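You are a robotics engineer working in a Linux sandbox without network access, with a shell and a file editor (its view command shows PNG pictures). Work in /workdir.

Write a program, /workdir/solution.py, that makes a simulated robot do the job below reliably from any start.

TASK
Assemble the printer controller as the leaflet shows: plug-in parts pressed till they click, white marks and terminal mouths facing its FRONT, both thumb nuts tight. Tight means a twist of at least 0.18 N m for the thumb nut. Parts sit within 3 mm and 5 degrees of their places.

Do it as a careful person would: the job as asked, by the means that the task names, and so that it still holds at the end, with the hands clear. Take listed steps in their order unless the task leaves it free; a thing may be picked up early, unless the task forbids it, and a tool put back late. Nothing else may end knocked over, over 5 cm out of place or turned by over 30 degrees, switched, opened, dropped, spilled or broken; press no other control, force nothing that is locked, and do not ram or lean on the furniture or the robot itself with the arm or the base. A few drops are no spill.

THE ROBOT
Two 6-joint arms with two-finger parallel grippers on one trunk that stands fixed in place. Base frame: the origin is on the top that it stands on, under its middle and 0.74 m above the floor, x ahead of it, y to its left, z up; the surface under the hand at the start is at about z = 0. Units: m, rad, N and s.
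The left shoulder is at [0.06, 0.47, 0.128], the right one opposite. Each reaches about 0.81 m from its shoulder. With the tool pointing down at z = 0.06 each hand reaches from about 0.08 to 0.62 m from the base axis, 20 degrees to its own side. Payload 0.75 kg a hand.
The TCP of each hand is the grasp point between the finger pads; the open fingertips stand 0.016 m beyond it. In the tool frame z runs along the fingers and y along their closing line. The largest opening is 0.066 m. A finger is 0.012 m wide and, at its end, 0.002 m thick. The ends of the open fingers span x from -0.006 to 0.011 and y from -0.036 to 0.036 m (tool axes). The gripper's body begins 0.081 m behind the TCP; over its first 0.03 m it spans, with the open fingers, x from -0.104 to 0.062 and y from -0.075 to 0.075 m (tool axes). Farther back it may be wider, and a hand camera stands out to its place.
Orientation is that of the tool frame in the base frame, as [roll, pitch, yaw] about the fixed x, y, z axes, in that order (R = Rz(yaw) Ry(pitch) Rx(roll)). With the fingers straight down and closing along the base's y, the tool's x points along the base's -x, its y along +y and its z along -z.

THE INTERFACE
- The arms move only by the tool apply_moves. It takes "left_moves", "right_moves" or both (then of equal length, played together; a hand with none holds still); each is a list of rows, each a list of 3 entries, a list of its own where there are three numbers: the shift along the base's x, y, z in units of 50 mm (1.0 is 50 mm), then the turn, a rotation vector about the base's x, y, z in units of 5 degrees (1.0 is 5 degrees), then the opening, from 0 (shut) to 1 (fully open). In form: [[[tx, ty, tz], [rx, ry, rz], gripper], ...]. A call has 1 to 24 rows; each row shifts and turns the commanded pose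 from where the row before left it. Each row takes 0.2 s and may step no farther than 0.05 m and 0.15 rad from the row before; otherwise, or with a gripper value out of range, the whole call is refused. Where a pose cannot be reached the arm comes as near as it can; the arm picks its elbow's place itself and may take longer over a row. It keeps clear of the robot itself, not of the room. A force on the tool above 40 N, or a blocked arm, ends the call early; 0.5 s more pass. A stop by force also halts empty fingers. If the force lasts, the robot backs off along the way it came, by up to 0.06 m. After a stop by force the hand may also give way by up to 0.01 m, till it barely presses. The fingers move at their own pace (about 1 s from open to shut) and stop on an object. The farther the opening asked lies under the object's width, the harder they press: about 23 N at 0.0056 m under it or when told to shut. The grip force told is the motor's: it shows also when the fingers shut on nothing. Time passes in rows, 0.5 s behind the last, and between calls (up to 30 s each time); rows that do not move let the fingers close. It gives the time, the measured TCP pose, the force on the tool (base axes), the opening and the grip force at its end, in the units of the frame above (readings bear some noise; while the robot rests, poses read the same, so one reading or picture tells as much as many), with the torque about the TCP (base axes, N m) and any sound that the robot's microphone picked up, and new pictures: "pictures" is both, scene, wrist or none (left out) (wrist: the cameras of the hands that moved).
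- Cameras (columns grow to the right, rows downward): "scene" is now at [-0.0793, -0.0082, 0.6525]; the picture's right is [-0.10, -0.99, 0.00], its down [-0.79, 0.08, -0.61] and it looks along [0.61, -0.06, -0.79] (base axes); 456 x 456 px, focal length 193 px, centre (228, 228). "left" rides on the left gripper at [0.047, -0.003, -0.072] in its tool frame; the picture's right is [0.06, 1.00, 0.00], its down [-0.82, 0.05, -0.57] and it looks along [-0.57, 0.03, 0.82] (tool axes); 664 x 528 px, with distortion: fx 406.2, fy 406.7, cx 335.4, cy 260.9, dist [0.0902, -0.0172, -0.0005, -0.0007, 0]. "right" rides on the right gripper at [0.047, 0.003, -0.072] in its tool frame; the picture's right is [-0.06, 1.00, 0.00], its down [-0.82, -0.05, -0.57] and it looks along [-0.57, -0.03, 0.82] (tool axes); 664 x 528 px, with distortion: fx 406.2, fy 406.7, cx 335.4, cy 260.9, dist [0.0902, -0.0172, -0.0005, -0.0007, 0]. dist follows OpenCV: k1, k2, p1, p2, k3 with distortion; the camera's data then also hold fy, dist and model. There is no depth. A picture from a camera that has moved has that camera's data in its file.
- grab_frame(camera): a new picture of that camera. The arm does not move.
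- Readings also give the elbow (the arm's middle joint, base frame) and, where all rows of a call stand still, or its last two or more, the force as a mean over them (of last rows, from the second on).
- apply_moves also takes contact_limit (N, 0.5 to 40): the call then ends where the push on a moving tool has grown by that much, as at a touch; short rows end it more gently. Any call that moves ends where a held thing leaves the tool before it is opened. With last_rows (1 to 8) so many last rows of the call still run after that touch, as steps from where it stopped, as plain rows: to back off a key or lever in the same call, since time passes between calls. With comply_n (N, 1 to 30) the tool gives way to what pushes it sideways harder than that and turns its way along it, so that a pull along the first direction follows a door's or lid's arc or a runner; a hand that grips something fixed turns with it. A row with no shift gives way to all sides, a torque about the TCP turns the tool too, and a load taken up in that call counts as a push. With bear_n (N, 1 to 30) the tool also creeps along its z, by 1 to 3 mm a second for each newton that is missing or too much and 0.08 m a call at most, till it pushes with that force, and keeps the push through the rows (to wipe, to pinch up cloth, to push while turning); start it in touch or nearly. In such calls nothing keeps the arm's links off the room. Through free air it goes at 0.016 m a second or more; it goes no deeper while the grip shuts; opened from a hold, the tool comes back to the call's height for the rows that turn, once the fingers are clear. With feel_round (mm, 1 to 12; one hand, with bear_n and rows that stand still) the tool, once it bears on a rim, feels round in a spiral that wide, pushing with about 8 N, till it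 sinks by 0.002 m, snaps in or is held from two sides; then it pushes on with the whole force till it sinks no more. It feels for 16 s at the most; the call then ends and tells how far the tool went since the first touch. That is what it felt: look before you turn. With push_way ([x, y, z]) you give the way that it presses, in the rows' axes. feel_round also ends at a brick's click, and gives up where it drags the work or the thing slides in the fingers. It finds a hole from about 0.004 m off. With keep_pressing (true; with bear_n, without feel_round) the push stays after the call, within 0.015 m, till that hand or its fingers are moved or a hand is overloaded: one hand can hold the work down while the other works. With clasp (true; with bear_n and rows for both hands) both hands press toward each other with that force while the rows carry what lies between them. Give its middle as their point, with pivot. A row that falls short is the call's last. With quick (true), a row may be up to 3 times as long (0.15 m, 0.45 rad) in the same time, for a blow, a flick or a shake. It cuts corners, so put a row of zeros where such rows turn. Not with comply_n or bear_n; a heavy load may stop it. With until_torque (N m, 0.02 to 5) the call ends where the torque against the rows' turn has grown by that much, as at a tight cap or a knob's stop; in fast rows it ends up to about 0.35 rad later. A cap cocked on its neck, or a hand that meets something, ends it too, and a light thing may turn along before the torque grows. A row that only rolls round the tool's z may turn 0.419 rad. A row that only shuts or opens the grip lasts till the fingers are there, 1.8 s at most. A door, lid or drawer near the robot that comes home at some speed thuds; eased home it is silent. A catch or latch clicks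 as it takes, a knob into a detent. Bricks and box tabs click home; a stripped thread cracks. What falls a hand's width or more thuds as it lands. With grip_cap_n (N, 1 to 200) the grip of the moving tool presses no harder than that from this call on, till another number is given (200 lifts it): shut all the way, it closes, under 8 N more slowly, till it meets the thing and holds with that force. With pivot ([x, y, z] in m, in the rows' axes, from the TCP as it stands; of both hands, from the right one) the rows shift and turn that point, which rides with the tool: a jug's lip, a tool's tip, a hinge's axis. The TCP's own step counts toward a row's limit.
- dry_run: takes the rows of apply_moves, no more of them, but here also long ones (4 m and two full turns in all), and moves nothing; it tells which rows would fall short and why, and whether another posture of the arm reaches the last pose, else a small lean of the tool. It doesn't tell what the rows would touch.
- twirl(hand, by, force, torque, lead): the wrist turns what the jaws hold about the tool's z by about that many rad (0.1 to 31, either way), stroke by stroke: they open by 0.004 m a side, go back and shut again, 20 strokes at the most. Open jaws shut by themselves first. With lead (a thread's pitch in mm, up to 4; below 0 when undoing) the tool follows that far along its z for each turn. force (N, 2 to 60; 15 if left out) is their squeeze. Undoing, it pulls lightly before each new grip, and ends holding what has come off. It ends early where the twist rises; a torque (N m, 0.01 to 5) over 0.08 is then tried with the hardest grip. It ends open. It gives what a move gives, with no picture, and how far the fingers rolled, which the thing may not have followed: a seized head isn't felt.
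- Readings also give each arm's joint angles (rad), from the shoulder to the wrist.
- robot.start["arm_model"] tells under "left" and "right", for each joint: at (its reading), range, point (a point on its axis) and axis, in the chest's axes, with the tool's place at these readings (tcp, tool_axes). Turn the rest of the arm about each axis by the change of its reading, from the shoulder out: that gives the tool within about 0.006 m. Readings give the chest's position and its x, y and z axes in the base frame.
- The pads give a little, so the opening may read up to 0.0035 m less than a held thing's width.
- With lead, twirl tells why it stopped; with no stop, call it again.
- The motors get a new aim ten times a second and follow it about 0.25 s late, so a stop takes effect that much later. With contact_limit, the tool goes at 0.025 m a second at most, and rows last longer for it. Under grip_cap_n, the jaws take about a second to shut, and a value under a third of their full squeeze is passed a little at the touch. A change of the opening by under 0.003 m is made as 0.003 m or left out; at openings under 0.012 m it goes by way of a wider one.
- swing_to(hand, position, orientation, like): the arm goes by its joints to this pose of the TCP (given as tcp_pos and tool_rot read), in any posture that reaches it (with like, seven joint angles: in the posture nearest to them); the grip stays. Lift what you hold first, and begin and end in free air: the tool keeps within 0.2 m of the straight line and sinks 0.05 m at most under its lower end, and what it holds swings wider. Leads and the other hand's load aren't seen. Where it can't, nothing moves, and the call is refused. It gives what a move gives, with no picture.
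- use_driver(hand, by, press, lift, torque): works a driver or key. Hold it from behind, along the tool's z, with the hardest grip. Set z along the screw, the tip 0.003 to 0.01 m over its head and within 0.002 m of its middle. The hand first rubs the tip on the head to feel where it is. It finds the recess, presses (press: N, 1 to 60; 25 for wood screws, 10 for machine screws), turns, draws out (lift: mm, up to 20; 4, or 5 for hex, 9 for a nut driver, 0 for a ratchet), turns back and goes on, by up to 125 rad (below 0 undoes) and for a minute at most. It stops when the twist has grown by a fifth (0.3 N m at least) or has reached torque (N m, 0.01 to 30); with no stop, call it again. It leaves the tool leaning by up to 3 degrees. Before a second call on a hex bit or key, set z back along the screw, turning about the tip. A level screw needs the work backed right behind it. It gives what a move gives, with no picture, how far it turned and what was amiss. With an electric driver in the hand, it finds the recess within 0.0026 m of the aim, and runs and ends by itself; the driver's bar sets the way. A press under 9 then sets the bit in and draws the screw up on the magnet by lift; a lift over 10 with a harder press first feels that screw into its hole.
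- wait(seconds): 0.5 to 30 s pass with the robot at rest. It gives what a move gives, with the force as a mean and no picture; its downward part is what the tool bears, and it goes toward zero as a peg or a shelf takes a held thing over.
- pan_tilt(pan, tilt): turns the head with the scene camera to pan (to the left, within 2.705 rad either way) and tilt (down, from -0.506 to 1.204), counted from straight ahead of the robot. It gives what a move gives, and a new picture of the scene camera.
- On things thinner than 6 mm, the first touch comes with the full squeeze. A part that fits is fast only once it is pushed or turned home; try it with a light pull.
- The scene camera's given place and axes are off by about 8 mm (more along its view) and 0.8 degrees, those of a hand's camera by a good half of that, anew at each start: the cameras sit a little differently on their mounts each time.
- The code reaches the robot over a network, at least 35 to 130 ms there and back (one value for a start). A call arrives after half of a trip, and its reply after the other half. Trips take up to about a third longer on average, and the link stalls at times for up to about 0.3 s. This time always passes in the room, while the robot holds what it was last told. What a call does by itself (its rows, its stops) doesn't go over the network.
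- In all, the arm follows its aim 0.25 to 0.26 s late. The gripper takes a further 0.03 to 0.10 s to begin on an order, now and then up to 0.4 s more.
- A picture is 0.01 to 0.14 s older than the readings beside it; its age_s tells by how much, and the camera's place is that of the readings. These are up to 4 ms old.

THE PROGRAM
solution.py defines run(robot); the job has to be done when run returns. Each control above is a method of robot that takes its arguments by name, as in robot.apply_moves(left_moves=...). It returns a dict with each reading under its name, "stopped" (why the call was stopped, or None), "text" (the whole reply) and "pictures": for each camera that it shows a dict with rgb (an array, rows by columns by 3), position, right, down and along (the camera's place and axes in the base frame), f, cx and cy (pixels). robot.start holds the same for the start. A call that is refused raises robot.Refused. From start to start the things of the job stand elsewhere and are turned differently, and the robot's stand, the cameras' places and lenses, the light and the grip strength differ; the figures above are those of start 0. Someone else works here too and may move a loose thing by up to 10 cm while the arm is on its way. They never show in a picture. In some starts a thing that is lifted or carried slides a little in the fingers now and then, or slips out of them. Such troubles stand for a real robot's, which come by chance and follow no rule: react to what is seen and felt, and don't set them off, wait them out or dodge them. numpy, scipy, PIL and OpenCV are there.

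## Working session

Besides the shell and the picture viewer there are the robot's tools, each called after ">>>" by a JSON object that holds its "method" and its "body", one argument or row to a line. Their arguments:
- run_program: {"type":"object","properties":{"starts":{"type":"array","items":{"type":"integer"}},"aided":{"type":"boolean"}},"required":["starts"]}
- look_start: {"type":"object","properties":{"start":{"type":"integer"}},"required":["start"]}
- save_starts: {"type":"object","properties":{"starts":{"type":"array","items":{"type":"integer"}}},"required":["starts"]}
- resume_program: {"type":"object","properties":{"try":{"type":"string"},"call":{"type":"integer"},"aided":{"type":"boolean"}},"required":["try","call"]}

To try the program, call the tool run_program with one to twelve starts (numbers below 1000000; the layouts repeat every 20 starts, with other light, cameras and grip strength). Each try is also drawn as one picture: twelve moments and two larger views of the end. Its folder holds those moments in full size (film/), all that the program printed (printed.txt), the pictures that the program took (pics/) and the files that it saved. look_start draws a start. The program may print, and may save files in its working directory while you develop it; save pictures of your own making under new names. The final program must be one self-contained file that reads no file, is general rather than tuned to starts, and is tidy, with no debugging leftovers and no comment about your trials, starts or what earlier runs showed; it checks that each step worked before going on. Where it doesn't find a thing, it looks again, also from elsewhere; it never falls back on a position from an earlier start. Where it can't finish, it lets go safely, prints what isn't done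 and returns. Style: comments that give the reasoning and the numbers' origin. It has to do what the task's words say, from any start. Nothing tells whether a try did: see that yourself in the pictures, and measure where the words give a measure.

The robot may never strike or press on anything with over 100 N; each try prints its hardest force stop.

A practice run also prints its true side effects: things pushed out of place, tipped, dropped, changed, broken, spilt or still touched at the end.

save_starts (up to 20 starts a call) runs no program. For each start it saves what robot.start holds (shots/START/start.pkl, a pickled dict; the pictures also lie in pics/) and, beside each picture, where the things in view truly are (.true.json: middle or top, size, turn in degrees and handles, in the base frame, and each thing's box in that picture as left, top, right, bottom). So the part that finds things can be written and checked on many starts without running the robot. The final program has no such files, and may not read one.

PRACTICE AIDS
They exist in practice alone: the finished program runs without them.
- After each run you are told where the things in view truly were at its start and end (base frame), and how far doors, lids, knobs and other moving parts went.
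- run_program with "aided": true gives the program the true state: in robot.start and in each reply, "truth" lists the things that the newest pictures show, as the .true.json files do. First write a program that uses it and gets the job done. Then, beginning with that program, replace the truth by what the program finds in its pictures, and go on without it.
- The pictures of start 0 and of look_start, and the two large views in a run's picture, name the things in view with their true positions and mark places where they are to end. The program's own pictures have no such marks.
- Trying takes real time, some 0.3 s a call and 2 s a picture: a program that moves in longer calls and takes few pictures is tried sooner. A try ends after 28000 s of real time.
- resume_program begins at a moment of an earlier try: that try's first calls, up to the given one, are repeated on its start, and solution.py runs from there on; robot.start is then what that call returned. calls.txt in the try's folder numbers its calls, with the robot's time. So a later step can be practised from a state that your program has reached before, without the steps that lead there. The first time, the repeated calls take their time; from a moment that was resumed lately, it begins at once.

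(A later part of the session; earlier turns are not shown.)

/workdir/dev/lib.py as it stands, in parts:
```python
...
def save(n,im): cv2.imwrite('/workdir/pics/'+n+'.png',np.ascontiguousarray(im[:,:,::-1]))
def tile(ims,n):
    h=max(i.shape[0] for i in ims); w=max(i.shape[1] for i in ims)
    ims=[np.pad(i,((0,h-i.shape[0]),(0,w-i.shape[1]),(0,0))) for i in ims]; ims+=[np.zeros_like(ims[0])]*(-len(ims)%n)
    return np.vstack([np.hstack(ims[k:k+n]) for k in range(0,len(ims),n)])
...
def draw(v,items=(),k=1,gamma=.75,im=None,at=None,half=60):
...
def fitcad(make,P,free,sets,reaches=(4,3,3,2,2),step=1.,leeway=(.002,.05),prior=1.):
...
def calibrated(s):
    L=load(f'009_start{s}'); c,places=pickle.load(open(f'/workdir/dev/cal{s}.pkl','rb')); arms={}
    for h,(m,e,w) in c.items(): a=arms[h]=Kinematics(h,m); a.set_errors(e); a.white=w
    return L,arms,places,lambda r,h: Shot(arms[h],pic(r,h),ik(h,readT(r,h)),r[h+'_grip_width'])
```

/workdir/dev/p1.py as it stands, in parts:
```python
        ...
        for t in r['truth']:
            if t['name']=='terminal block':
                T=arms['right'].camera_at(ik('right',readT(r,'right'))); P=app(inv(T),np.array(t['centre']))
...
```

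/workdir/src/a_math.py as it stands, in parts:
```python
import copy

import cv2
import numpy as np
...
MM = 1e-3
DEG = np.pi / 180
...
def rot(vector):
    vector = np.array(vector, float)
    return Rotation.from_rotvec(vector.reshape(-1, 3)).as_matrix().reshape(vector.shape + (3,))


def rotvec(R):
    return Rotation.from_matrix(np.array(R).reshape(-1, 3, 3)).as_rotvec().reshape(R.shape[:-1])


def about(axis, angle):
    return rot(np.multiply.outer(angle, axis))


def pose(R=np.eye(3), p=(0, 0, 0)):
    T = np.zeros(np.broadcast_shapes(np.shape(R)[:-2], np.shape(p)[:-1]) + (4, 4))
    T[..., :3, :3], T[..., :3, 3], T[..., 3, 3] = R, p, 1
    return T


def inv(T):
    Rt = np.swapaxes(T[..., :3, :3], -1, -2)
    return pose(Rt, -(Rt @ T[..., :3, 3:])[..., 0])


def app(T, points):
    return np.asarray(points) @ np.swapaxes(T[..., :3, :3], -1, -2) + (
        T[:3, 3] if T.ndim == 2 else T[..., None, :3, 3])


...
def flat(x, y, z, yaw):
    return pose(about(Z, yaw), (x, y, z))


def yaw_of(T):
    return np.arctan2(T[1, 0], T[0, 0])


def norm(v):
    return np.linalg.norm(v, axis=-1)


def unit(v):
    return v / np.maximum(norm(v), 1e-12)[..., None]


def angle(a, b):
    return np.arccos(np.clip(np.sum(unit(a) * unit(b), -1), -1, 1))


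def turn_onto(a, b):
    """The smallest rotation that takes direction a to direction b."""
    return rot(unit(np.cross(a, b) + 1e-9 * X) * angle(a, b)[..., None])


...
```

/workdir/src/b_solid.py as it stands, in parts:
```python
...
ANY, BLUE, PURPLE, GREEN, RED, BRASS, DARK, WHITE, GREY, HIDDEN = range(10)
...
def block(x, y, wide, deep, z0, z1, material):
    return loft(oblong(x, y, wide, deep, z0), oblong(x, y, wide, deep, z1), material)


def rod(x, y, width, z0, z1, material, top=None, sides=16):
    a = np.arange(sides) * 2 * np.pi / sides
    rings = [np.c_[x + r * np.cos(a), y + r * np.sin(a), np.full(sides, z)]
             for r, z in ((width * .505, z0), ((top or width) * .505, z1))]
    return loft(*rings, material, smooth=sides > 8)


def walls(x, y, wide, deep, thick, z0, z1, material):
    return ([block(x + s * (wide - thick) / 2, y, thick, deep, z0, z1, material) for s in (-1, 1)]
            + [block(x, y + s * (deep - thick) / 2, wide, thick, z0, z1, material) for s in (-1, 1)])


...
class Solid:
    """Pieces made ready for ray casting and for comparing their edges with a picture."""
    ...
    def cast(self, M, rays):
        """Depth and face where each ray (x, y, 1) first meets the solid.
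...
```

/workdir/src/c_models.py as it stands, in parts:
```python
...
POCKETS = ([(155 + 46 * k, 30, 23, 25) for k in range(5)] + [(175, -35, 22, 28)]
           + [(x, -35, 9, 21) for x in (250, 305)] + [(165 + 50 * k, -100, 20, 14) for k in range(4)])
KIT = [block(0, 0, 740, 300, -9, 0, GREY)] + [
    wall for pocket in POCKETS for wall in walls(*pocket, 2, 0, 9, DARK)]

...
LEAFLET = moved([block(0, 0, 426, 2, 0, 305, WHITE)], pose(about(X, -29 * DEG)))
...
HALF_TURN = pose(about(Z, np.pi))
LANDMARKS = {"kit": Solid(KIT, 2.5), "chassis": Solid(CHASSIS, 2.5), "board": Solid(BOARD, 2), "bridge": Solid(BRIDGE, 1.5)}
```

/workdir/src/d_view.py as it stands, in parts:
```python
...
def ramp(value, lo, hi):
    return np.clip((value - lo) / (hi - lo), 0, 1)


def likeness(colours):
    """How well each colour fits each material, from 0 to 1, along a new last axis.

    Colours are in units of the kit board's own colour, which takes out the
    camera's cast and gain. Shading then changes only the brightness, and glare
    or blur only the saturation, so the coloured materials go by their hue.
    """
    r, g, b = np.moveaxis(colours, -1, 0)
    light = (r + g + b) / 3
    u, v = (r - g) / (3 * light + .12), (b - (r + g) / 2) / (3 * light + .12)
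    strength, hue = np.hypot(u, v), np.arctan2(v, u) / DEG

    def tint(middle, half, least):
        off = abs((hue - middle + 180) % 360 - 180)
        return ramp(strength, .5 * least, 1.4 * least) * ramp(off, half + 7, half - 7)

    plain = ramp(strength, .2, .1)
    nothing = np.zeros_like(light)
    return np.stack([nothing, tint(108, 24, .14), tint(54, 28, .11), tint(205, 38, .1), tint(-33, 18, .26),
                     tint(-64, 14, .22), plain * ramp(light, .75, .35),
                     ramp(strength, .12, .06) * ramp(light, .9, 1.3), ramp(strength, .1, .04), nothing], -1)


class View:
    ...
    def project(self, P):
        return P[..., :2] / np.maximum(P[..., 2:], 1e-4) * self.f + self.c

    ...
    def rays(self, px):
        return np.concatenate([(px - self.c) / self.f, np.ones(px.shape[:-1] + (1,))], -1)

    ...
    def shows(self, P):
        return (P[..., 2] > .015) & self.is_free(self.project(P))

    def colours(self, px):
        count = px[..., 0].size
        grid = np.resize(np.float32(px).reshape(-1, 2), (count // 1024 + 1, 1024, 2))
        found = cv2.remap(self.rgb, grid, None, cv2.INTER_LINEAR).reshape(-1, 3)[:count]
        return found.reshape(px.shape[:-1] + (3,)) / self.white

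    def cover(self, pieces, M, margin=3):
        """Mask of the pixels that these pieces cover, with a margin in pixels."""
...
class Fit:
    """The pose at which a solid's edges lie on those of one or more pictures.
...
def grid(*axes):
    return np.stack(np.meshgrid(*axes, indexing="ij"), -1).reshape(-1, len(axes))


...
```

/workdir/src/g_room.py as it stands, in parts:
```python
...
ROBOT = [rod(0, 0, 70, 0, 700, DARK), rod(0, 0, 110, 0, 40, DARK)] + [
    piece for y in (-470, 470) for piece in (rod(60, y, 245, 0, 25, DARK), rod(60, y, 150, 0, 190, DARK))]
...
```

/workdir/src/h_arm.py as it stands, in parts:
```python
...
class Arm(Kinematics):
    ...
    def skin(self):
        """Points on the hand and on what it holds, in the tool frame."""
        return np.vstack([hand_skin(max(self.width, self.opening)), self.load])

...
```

View /workdir/pics/a.png

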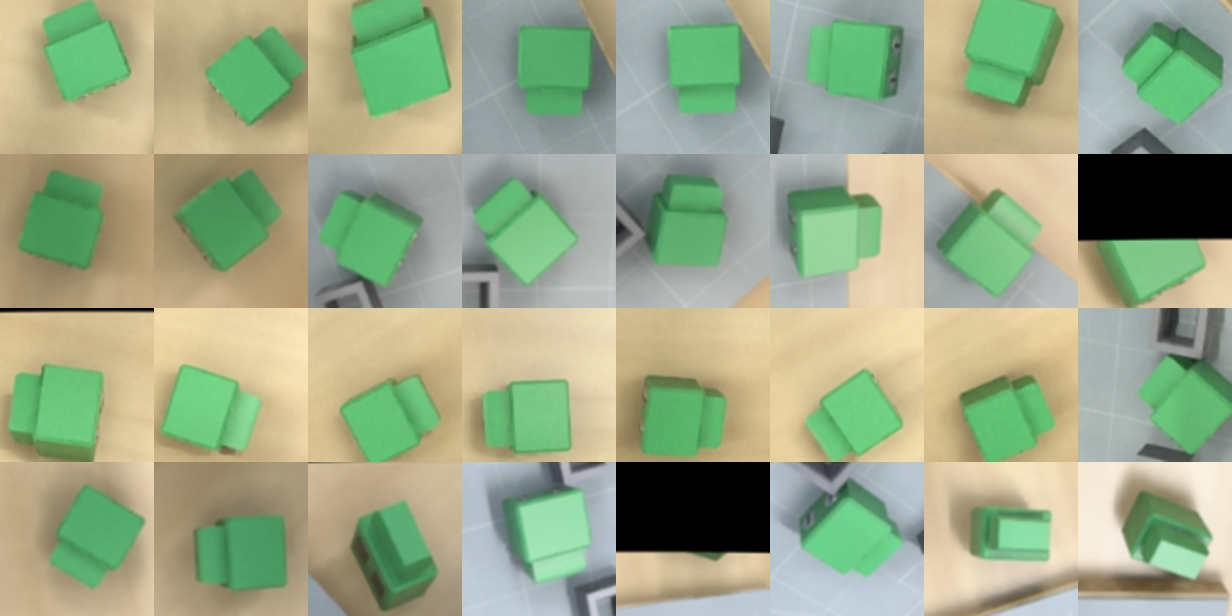

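```bash
cd /workdir; cat >> src/c_models.py <<'E'


def driver(P):
    return [block(0, 0, P['pw'], P['pd'], 0, P['z1'], DARK), block(0, 0, P['w'], P['d'], P['z1'], P['z2'], PURPLE),
            block(0, P['my'], P['mw'], P['md'], P['z2'], P['z2'] + .05, WHITE), block(0, P['hy'], 4 * P['fp'] + P['ft'], P['hd'], P['z2'], P['z3'], BLUE)
            ] + [block(k * P['fp'], P['hy'], P['ft'], P['hd'], P['z3'], P['z4'], BLUE) for k in range(-2, 3)]
PD = dict(pw=17, pd=19, z1=6, w=21, d=25, z2=7.6, my=-10.4, mw=14.3, md=4, hy=1.3, fp=3.2, ft=1.35, hd=14.6, z3=10.6, z4=20.5)


def module(P):
    return [block(0, 0, P['pw'], P['pd'], 0, 6, DARK), block(0, 0, P['w'], P['d'], 6, P['z2'], BLUE),
            block(0, P['my'], P['mw'], P['md'], P['z2'], P['z2'] + .05, WHITE), block(0, P['hy'], P['hw'], P['hd'], P['z2'], P['z4'], GREY)]
PN = dict(pw=16, pd=22, w=22, d=29, z2=7.6, my=-12.4, mw=14, md=4, hy=1.8, hw=17.5, hd=20.2, z4=17.6)


def fuse(P, colour=RED):
    return [block(0, 0, P['t'], P['w'], P['z1'], 19, colour), block(0, 0, P['ct'], P['cw'], P['cz'], P['z1'], colour)] + [
        block(0, y * P['by'], P['bt'], P['bw'], P['z0'], P['z1'], GREY) for y in (-1, 1)]
PU = dict(t=6, w=19, z1=6.4, ct=3, cw=5, cz=2.7, by=5, bt=1.5, bw=4.8, z0=0)


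def terminal(P):
    return ([block(0, 0, P['w'], P['d'], P['z1'], 22, GREEN), block(0, P['py'], P['pw'], P['pd'], P['z0'], P['z1'], GREEN)]
            + [piece for s in (-1, 1) for piece in (block(s * P['mx'], -P['d'] / 2, P['mw'], .1, P['m0'], P['m1'], DARK),
                                                   rod(s * P['sx'], P['sy'], P['sd'], 21, 22.05, GREY))])
PT = dict(w=18, d=13, z1=7, py=0, pw=14, pd=8, z0=0, mx=4.3, mw=5.5, m0=10, m1=17, sx=4.3, sy=0, sd=4.5)


def pillar(P):
    return [rod(0, 0, P['d'], 0, P['h'], WHITE), rod(0, 0, P['hd'], -.05, P['h'] + .05, GREY)]
PP = dict(d=14, h=34, hd=6.6)


def nut(P):
    return [rod(0, 0, P['d'], P['z0'], P['z1'], DARK), rod(0, 0, P['cd'], 0, P['z0'], DARK), rod(0, 0, P['bd'], -.05, P['z1'] + .05, BRASS), rod(0, 0, P['hd'], -.1, P['z1'] + .1, GREY)]
PK = dict(d=25.7, z0=5, z1=15, cd=14, bd=9, hd=6.5)
E
cd dev; cat >> lib.py <<'E'
GOOD=(2,6,8,10,13,16,18,19)
def truth_parts(L,places):
    "true small parts, shifted into the calibrated frame"
    tr={}
    for r in L:
        for t in r.get('truth',[]):
            if max(t['size'])<.04: tr[(t['name'],*np.round(t['centre'],3))]=t
    b=[u for r in L for u in r.get('truth',[]) if u['name']=='main board'][0]; G=places['board']@inv(flat(*b['centre'][:2],.021,b['yaw']*DEG))
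    return [dict(t,c=app(G,np.array(t['centre'])),a=t['yaw']*DEG+yaw_of(G)) for t in tr.values()]
E
cat > p2.py <<'E'
from lib import *
J={'motor driver':(driver,PD),'network module':(module,PN),'bridge pillar':(pillar,PP),'thumb nut':(nut,PK)}; sets={k:[] for k in J}; ims={k:[] for k in J}
for s in (2,13,16,18,19,10):
    L,arms,places,mk=calibrated(s); shots=[mk(r,'right') for r in L if r['tag']=='close' and r['pictures']]
    for t in truth_parts(L,places):
        if t['name'] in J and t['tilt']==0 and len(sets[t['name']])<9:
            T=flat(*(t['c']-[0,0,t['size'][2]/2]),t['a']); S=Solid(J[t['name']][0](J[t['name']][1]),.6); vs=[]
            for v in shots:
                P=app(inv(v.T),t['c'])
                if norm(P)<.21 and v.shows(P) and abs(v.project(P)-v.c).max()<220:
                    f=Fit(S,[v],T,(6,4,3),(.001,.001,.001,.002,.002,.01))
                    if f.agreed>.45 and f.count>100: w=copy.copy(v); w.T=T@inv(f.T)@v.T; vs.append(w)
            if len(vs)>=2: sets[t['name']].append((vs[:4],T))
for k,(make,P) in J.items():
    ss=[[[v],T,None,(.0004,.0004,.0003,.004,.004,.02)] for vs,T in sets[k] for v in vs]; print(k,len(ss)); P=fitcad(make,P,list(P),ss,(3,3,2,2),.6,prior=.7); S=Solid(make(P),.7)
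    ims[k]=[draw(st[0][0],[(S,st[1])],2.2,at=app(st[1],S.middle),half=46) for st in ss[::len(ss)//6][:6]]
    col={}
    for st in ss:
        v=st[0][0]; M=inv(v.T)@st[1]; px=v.project(app(M,S.middle))+grid(*[np.arange(-50,51,1.)]*2); m=S.materials[S.cast(M,v.rays(px))[1]].reshape(101,101); c=v.colours(px).reshape(101,101,3)
        for a in np.unique(m):
            e=cv2.erode(np.uint8(m==a),np.ones((3,3)))>0
            if a and e.any(): col.setdefault(a,[]).append(c[e])
    for a,c in col.items():
        c=np.vstack(c); r,g,b=c.T; li=c.mean(1); u,w=(r-g)/(3*li+.12),(b-(r+g)/2)/(3*li+.12); p=lambda x: np.percentile(x,[10,50,90]).round(2)
        print('   mat',a,'light',p(li),'u',p(u),'v',p(w),'like',likeness(c)[:,a].mean().round(2))
save('a',tile(sum(ims.values(),[]),6))
E
python p2.py
```

```text
motor driver 35
pw=17.18(0.31), pd=18.63(0.31), z1=6.20(0.18), w=21.19(0.05), d=24.77(0.05), z2=7.72(0.15), my=-10.33(0.03), mw=14.26(0.10), md=4.06(0.04), hy=1.39(0.03), fp=3.18(0.01), ft=1.48(0.02), hd=14.69(0.04), z3=11.21(0.19), z4=20.31(0.13)
agreed [0.83 0.74 0.86 0.8  0.91 0.79 0.55 0.8  0.46 0.54 0.8  0.41 0.62 0.57 0.57 0.57 0.49 0.91 0.56 0.72 0.49 0.76 0.84 0.83 0.55 0.8  0.74 0.75 0.71 0.68]
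   mat 1 light [0.12 0.3  0.55] u [-0.14 -0.12 -0.02] v [0.23 0.32 0.49] like 0.93
   mat 2 light [0.28 0.43 0.72] u [0.02 0.1  0.15] v [0.01 0.14 0.2 ] like 0.72
   mat 7 light [0.64 1.13 1.32] u [0.02 0.03 0.03] v [-0.04 -0.03 -0.  ] like 0.51
   mat 6 light [0.36 0.43 1.24] u [0.   0.02 0.03] v [-0.03  0.01  0.03] like 0.59
network module 18
pw=16.07(0.28), pd=22.25(0.30), w=22.07(0.06), d=28.83(0.06), z2=7.75(0.11), my=-12.40(0.04), mw=14.18(0.12), md=3.95(0.06), hy=1.87(0.04), hw=17.46(0.07), hd=19.74(0.07), z4=17.15(0.13)
agreed [0.81 0.66 0.73 0.66 0.91 0.8  0.67 0.82 0.9  0.75 0.69 0.78 0.79 0.83 0.68 0.86 0.8  0.73]
   mat 1 light [0.22 0.37 0.6 ] u [-0.11 -0.07 -0.02] v [0.12 0.24 0.31] like 0.87
   mat 7 light [0.88 1.14 1.29] u [0.02 0.03 0.03] v [-0.04 -0.03 -0.02] like 0.52
   mat 8 light [0.49 0.89 1.35] u [0.   0.02 0.03] v [-0.03 -0.02  0.02] like 0.96
   mat 6 light [0.11 0.14 0.16] u [-0.05 -0.02  0.03] v [0.04 0.08 0.14] like 0.88
bridge pillar 27
d=14.04(0.03), h=33.62(0.16), hd=6.44(0.05)
agreed [0.89 0.9  0.95 0.82 0.94 0.87 0.96 0.92 0.87 0.74 0.84 0.72 0.92 0.89 0.7  0.8  0.93 0.95 0.91 0.89 0.96 0.66 1.   0.97 0.8  0.73 0.71]
   mat 7 light [0.71 1.04 1.35] u [0.02 0.02 0.03] v [-0.04 -0.03 -0.02] like 0.42
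   mat 8 light [0.12 0.32 0.53] u [0.01 0.03 0.04] v [-0.05 -0.04 -0.02] like 0.83
thumb nut 28
d=25.57(0.05), z0=5.06(0.20), z1=14.92(0.17), cd=14.00(0.70), bd=8.94(0.05), hd=6.48(0.10)
agreed [0.7  0.71 0.66 0.69 0.62 0.63 0.83 0.66 0.67 0.71 0.88 0.68 0.64 0.75 0.76 0.72 0.63 0.85 0.74 0.65 0.66 0.76 0.74 0.86 0.68 0.86 0.7  0.64]
   mat 5 light [0.39 0.65 1.22] u [0.04 0.1  0.13] v [-0.24 -0.21 -0.05] like 0.54
   mat 6 light [0.23 0.35 0.6 ] u [0.01 0.02 0.03] v [-0.03 -0.02 -0.  ] like 0.81
   mat 8 light [0.03 0.16 0.26] u [0.03 0.11 0.19] v [-0.33 -0.22 -0.07] like 0.09
```

View /workdir/pics/a.png

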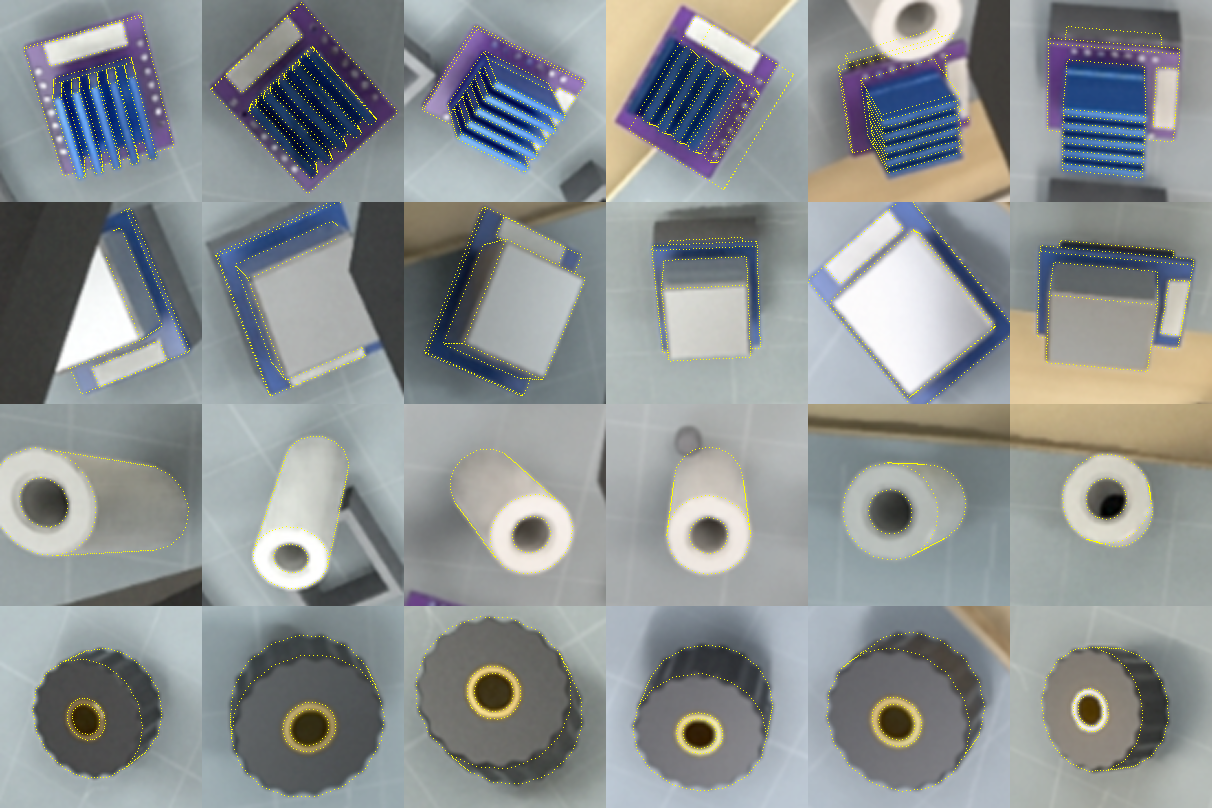

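```bash
cd /workdir; python - <<'E'
s=open('src/c_models.py').read()
s=s.replace("PD = dict(pw=17, pd=19, z1=6, w=21, d=25, z2=7.6, my=-10.4, mw=14.3, md=4, hy=1.3, fp=3.2, ft=1.35, hd=14.6, z3=10.6, z4=20.5)","PD = dict(pw=17, pd=19, z1=6, w=21.1, d=24.9, z2=7.7, my=-10.3, mw=14.3, md=4, hy=1.4, fp=3.18, ft=1.45, hd=14.7, z3=11, z4=20.3)")
s=s.replace("PN = dict(pw=16, pd=22, w=22, d=29, z2=7.6, my=-12.4, mw=14, md=4, hy=1.8, hw=17.5, hd=20.2, z4=17.6)","PN = dict(pw=16, pd=22, w=22, d=28.9, z2=7.7, my=-12.4, mw=14.2, md=4, hy=1.85, hw=17.5, hd=19.8, z4=17.2)")
s=s.replace("PK = dict(d=25.7,","PK = dict(d=25.6,")
s=s.replace('''KIT = [block(0, 0, 740, 300, -9, 0, GREY)] + [
    wall for pocket in POCKETS for wall in walls(*pocket, 2, 0, 9, DARK)]''','''KIT = [block(0, 0, 740, 300, -9, 0, GREY), block(-5, -137.5, 110, 15, 0, .05, WHITE)] + [
    wall for x, y, wide, deep in POCKETS for wall in walls(x, y, wide + .3, deep + .3, 2.3, 0, 9, DARK)]''')
open('src/c_models.py','w').write(s)
E
cat > src/i_parts.py <<'E'


# ------------------------------------------------------------ small parts

def directions(count):
    """Directions spread evenly over the sphere."""
    z, a = 1 - (2 * np.arange(count) + 1) / count, np.arange(count) * np.pi * (3 - 5 ** .5)
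    return np.c_[np.sqrt(1 - z * z) * np.cos(a), np.sqrt(1 - z * z) * np.sin(a), z]


class Kind:
    """A kind of small part. alike are the turns that leave it as it was."""
    SIDES, SPOTS = directions(160), 80

    def __init__(self, name, pieces, count, colours, alike=(np.eye(4),), round_=False):
        self.name, self.pieces, self.count, self.colours = name, pieces, count, colours
        self.alike, self.round = np.array(alike), round_
        self.solid = Solid(pieces, .7)
        self.middle, self.hull = self.solid.middle, self.solid.corners
        self.skin = skin(pieces, 3)

    @functools.cached_property
    def looks(self):
        """For each side it may be seen from: spots that show, their materials and the area (mm2) of each."""
        steps = np.arange(-self.solid.radius, self.solid.radius, MM)
        rays, out = np.c_[grid(steps, steps) / .25, np.ones(len(steps) ** 2)], []
        for side in self.SIDES:
            M = pose(turn_onto(side, -Z), .25 * Z) @ pose(p=-self.middle)
            depth, face = self.solid.cast(M, rays)
            hit = np.flatnonzero(face >= 0)
            few = hit[np.linspace(0, len(hit) - 1, self.SPOTS).astype(int)]
            out.append((app(inv(M), rays[few] * depth[few, None]) - self.middle,
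                        self.solid.materials[face[few]], len(hit) / self.SPOTS))
        spots, materials, area = map(np.array, zip(*out))
        return np.float32(spots), materials, area

    @functools.cached_property
    def attitudes(self):
        """Orientations to start a search from, some 20 degrees apart; the likeliest come exactly."""
        ups = np.vstack([np.eye(3), -np.eye(3), directions(90)])
        if self.round:
            return turn_onto(Z, np.vstack([ups, about(Z, np.arange(18) * 20 * DEG) @ X]))
        return (about(Z, np.arange(18) * 20 * DEG)[:, None] @ turn_onto(ups, Z)).reshape(-1, 3, 3)

    def apart(self, A, B):
        """The angle between two poses, as far as it makes a difference."""
        same = B @ self.alike
        if self.round:
            return angle(A[:3, 2], same[:, :3, 2]).min()
        return norm(rotvec(same[:, :3, :3] @ A[:3, :3].T)).min()


DRIVER = Kind("motor driver", driver(PD), 5, (BLUE, PURPLE))
MODULE = Kind("network module", module(PN), 1, (BLUE,))
BLUE_FUSE = Kind("blue fuse", fuse(PU, BLUE), 1, (BLUE,), (np.eye(4), HALF_TURN))
RED_FUSE = Kind("red fuse", fuse(PU, RED), 1, (RED,), (np.eye(4), HALF_TURN))
TERMINAL = Kind("terminal block", terminal(PT), 4, (GREEN,))
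PILLAR = Kind("pillar", pillar(PP), 2, (WHITE,), (np.eye(4), pose(about(X, np.pi), .034 * Z)), True)
NUT = Kind("thumb nut", nut(PK), 2, (DARK,), round_=True)
KINDS = [DRIVER, MODULE, BLUE_FUSE, RED_FUSE, TERMINAL, PILLAR, NUT]


class Part:
    def __init__(self, kind, T, merit=0., agreed=0., lead=0.):
        self.kind, self.T, self.merit, self.agreed, self.lead = kind, T, merit, agreed, lead

    @property
    def middle(self):
        return app(self.T, self.kind.middle)

    @property
    def tilt(self):
        return angle((self.T @ self.kind.alike)[:, :3, 2], Z).min()


class Evidence:
    """For each pixel of a picture (at half size), what it says for or against each material being there."""
    # Grey and dark are also the colours of the kit board and its shadows, so they prove less.
    FOR = np.float32([0, 1, 1, 1, 1, .5, .6, .8, .15, 0])
    AGAINST = np.float32([0, .7, .7, .7, .7, .3, .7, .5, .7, 0])

    def __init__(self, shot, things):
        self.shot, self.eye = shot, shot.T[:3, 3]
        small = cv2.resize(shot.rgb, None, fx=.5, fy=.5, interpolation=cv2.INTER_AREA)
        fits = likeness(small / shot.white)
        fits[..., WHITE] = self.paleness(small)
        self.gain = np.float16(fits * self.FOR - (1 - fits) * self.AGAINST) * shot.free[::2, ::2, None]
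        for pieces, T in things:
            self.explain(pieces, T)

    def paleness(self, small):
        """White plastic in the shade is no brighter than the kit board, but a trace less blue."""
        small = cv2.medianBlur(small, 3)
        behind = cv2.resize(cv2.medianBlur(small[::2, ::2].copy(), 25), small.shape[1::-1])
        (light, tint), (light_behind, tint_behind) = (tint_of(c / self.shot.white) for c in (small, behind))
        off = norm(tint - [.022, -.03])
        sign = ramp(norm(tint - tint_behind) - off, -.005, .025) + ramp(light / (light_behind + .01), 1.08, 1.25)
        return np.minimum(sign, 1) * ramp(light, .4, .65) * ramp(off, .07, .035)

    def explain(self, pieces, T):
        """Pixels that a known thing accounts for speak for nothing else of its colours."""
        M = inv(self.shot.T) @ T
        covered = self.shot.cover(pieces, M, 2)[::2, ::2] > 0
        materials = list({piece[2] for piece in pieces} | {DARK, WHITE, GREY})
        gain = self.gain[covered]
        gain[:, materials] = np.minimum(gain[:, materials], 0)
        self.gain[covered] = gain

    def merit(self, kind, R, middles):
        """The evidence (mm2) for a part in each of these orientations and places."""
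        spots, materials, area = kind.looks
        side = (np.einsum("ni,nij->nj", self.eye - middles, R) @ kind.SIDES.T).argmax(1)
        back = inv(self.shot.T)
        P = spots[side] @ np.float32(back[:3, :3] @ R).swapaxes(1, 2) + np.float32(app(back, middles))[:, None]
        u, v = (np.clip(P[..., k] / P[..., 2] * np.float32(self.shot.f[k] / 2) + np.float32(self.shot.c[k] / 2 + .25),
                        0, self.gain.shape[1 - k] - 1).astype(np.int32) for k in (0, 1))
        return self.gain[v, u, materials[side]].sum(1, dtype=np.float32) * area[side]

    def sees(self, point, radius=.012):
        """The share of a ball round this point that shows."""
        P = app(inv(self.shot.T), point) + radius * np.array([[0, 0, 0], X, -X, Y, -Y])
        return self.shot.shows(P).mean()


def best_evidence(evidence, point, count=4):
    """The nearest pictures that show this point, if possible from different sides."""
    shown = [(e.sees(point) ** 2 / norm(e.eye - point), e) for e in evidence]
    shown, chosen = [[worth, e] for worth, e in shown if worth > 1.2], []
    while shown and len(chosen) < count:
        shown.sort(key=lambda entry: entry[0])
        chosen.append(shown.pop()[1])
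        for entry in shown:
            entry[0] *= .6 + .4 * ramp(angle(entry[1].eye - point, chosen[-1].eye - point), 0, .4)
    return chosen


def sites(evidence, points, materials, radius=.007):
    """How strongly the pictures agree on a patch of these materials round each point."""
    total, seen, least = np.zeros(len(points)), np.zeros(len(points)), np.ones(len(points))
    for e in evidence:
        P = app(inv(e.shot.T), points)
        shown = np.flatnonzero(e.shot.shows(P) & (P[:, 2] < .4))
        if len(shown):
            size = int(radius * e.shot.f[0] / np.median(P[shown, 2])) | 1
            patch = np.float32(np.maximum(e.gain[..., materials].max(-1), 0)) / e.FOR[materials[0]]
            u, v = (e.shot.project(P[shown]) / 2).astype(int).T
            strength = cv2.blur(patch, (size, size))[v, u]
            total[shown] += strength
            seen[shown] += 1
            least[shown] = np.minimum(least[shown], strength)
    return (total + least * (seen > 0)) / (seen + 2)


def search(kind, evidence, point, floor, rounds=6):
    """The pose of a part of this kind near the point that the pictures support best.

    All orientations are scored by their colours, the best are improved by random
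    steps, and the edges are fitted last. lead tells how far the runner-up,
    turned otherwise, is behind.
    """
    rng = np.random.default_rng(0)

    def lowest(R):
        return (R[:, 2] @ (kind.hull - kind.middle).T).min(1)

    def merit(R, middles):
        # A part neither sinks into the floor nor hovers above the pockets' rims.
        above = (middles[:, 2] + lowest(R) - floor[0]) / MM
        wrong = np.maximum(-1 - above, 0) + np.maximum(above - (floor[1] - floor[0]) / MM - 1, 0)
        return np.mean([e.merit(kind, R, middles) for e in evidence], 0) - 15 * wrong

    R = kind.attitudes
    middles = np.tile(point, (len(R), 1))
    if len(R) < 500:
        R, middles = np.tile(R, (8, 1, 1)), np.tile(middles, (8, 1)) + rng.normal(0, .004, (8 * len(R), 3))
    middles[:, 2] = np.clip(middles[:, 2], floor[0] - lowest(R), floor[1] - lowest(R))
    scores = merit(R, middles)
    for k, keep in enumerate((90, 60, 40, 24, 16, 12)[:rounds]):
        best = np.argsort(-scores)[:keep]
        size = np.r_[0, np.ones(1200 // keep // 2)][:, None] * .75 ** k
        steps = rng.normal(size=(2, keep, len(size), 3)) * size
        R = (rot(steps[0] * 9 * DEG) @ R[best, None]).reshape(-1, 3, 3)
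        middles = (middles[best, None] + steps[1] * 2.5 * MM).reshape(-1, 3)
        scores = merit(R, middles)
        best = scores.reshape(keep, -1).argmax(1) + np.arange(keep) * len(size)
        R, middles, scores = R[best], middles[best], scores[best]
    found, tried = [], []
    for k in np.argsort(-scores):
        T = pose(R[k], middles[k] - R[k] @ kind.middle)
        if len(tried) < 4 and scores[k] > .6 * scores.max() and all(kind.apart(T, old) > 15 * DEG for old in tried):
            tried.append(T)
            fit = Fit(kind.solid, [e.shot for e in evidence], T, (4, 3, 2), (.002, .2))
            colours = merit(fit.T[None, :3, :3], app(fit.T, kind.middle)[None])[0]
            found.append(Part(kind, fit.T, colours * (.4 + fit.agreed) if colours > 0 else colours, fit.agreed))
    if not found:
        return None
    found.sort(key=lambda part: -part.merit)
    rivals = [part.merit for part in found if kind.apart(part.T, found[0].T) > 25 * DEG]
    found[0].lead = 1 - max(rivals, default=0) / max(found[0].merit, 1)
    return found[0]
E
python - <<'E'
s=open('/workdir/src/a_math.py').read()
s=s.replace("import copy\n","import copy\nimport functools\n")
s=s.replace('''    return rot(unit(np.cross(a, b) + 1e-9 * X) * angle(a, b)[..., None])''','''    return rot(unit(np.cross(a, b + 1e-9 * (X + Y))) * angle(a, b)[..., None])''')
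open('/workdir/src/a_math.py','w').write(s)
s=open('/workdir/src/d_view.py').read()
s=s.replace('''def likeness(colours):''','''def tint_of(colours):
    """Brightness, and the tint as red against green and blue against yellow."""
    r, g, b = np.moveaxis(colours, -1, 0)
    light = (r + g + b) / 3
    return light, np.stack([r - g, b - (r + g) / 2], -1) / (3 * light[..., None] + .12)


def likeness(colours):''')
s=s.replace('''    r, g, b = np.moveaxis(colours, -1, 0)
    light = (r + g + b) / 3
    u, v = (r - g) / (3 * light + .12), (b - (r + g) / 2) / (3 * light + .12)
''','''    light, shade = tint_of(colours)
    u, v = np.moveaxis(shade, -1, 0)
''')
open('/workdir/src/d_view.py','w').write(s)
E
cd dev; cat > p3.py <<'E'
from lib import *
ims=[]
for s in (10,16):
    L,arms,places,mk=calibrated(s); shots=[mk(r,'right') for r in L if r['tag']=='survey' and 'right' in r['pictures']]
    things=[(KIT[1:],places['kit']),(ROBOT,np.eye(4)),(LEAFLET,places['kit']@pose(p=[0,.187,-.009]))]+[(LANDMARKS[n].pieces,T) for n,T in places.items() if n!='kit']
    t=time.time(); ev=[Evidence(v,things) for v in shots]; print(time.time()-t)
    xs,ys=np.arange(-.05,.6,.003),np.arange(-.48,.2,.003); t=time.time(); tp=truth_parts(L,places)
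    for ms in ([BLUE,PURPLE],[WHITE],[DARK]):
        m=np.max([sites(ev,grid(xs,ys,[z]),ms) for z in (.008,.018,.028)],0).reshape(len(xs),-1); im=np.uint8(np.dstack([m]*3)*255); im=cv2.resize(im,None,fx=1.8,fy=1.8)
        for p in tp:
            if p['name'] in {BLUE:'motor driver network module flat fuse',WHITE:'bridge pillar',DARK:'thumb nut'}[ms[0]]: cv2.circle(im,(int((p['c'][1]+.48)*600),int((p['c'][0]+.05)*600)),12,(255,0,0),1)
        ims.append(im[::-1,::-1])
    print(time.time()-t)
save('a',tile(ims,3))
E
python p3.py
```

```text
0.4111924171447754
0.38486790657043457
0.4362647533416748
0.3834226131439209
```

View /workdir/pics/a.png

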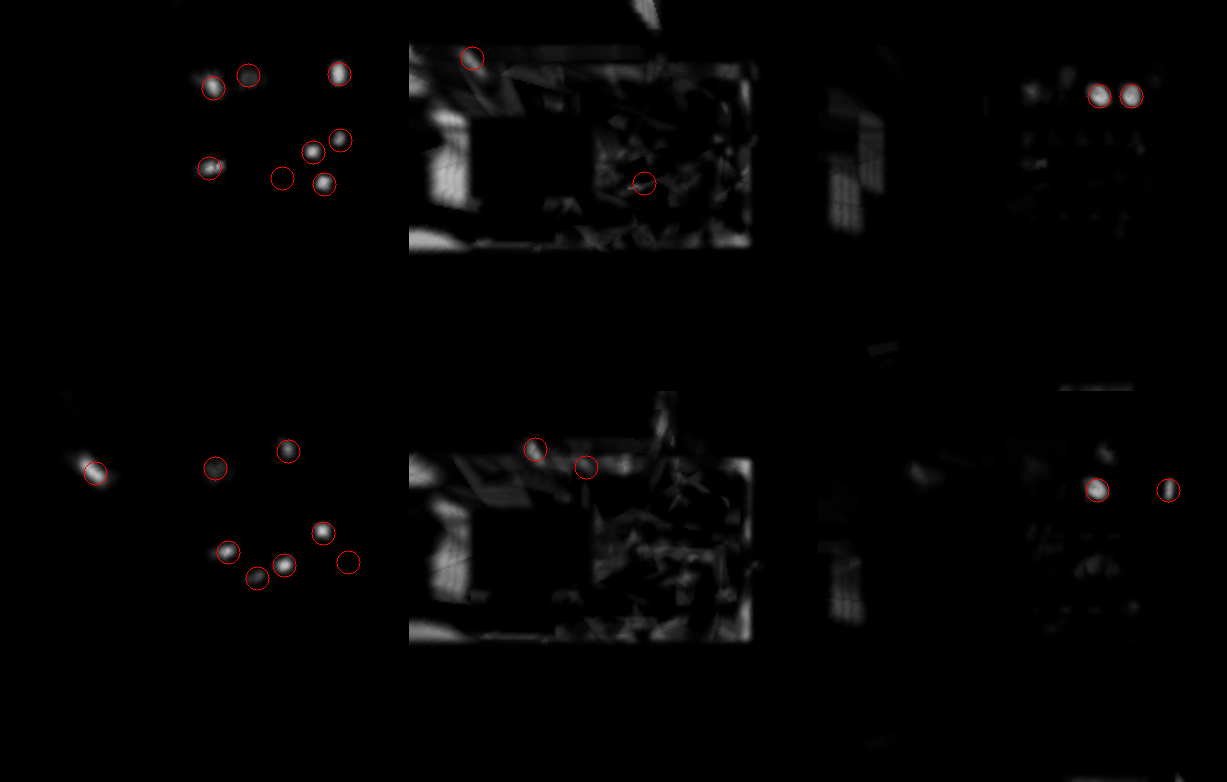

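```bash
cd /workdir/dev; cat > p4.py <<'E'
from lib import *
ims=[]
for s in (10,16):
    L,arms,places,mk=calibrated(s); shots=[mk(r,'right') for r in L if r['tag']=='survey' and 'right' in r['pictures']]
    for p in truth_parts(L,places):
        if p['name']=='bridge pillar':
            vs=sorted([v for v in shots if v.shows(app(inv(v.T),p['c']))],key=lambda v:norm(v.T[:3,3]-p['c']))[:3]; row=[]
            for v in (vs*3)[:3]:
                a=draw(v,[],1.25,1,at=p['c'],half=80); li,t=tint_of(cv2.GaussianBlur(a,(0,0),1.5)/v.white); g=np.clip((t@np.array([.022,-.03]))/.001384*.5+.25,0,1)
                row+=[a,np.uint8(255*np.dstack([g]*3))]
            ims+=row
save('a',tile(ims,6))
E
python p4.py
```

```text
(no output)
```

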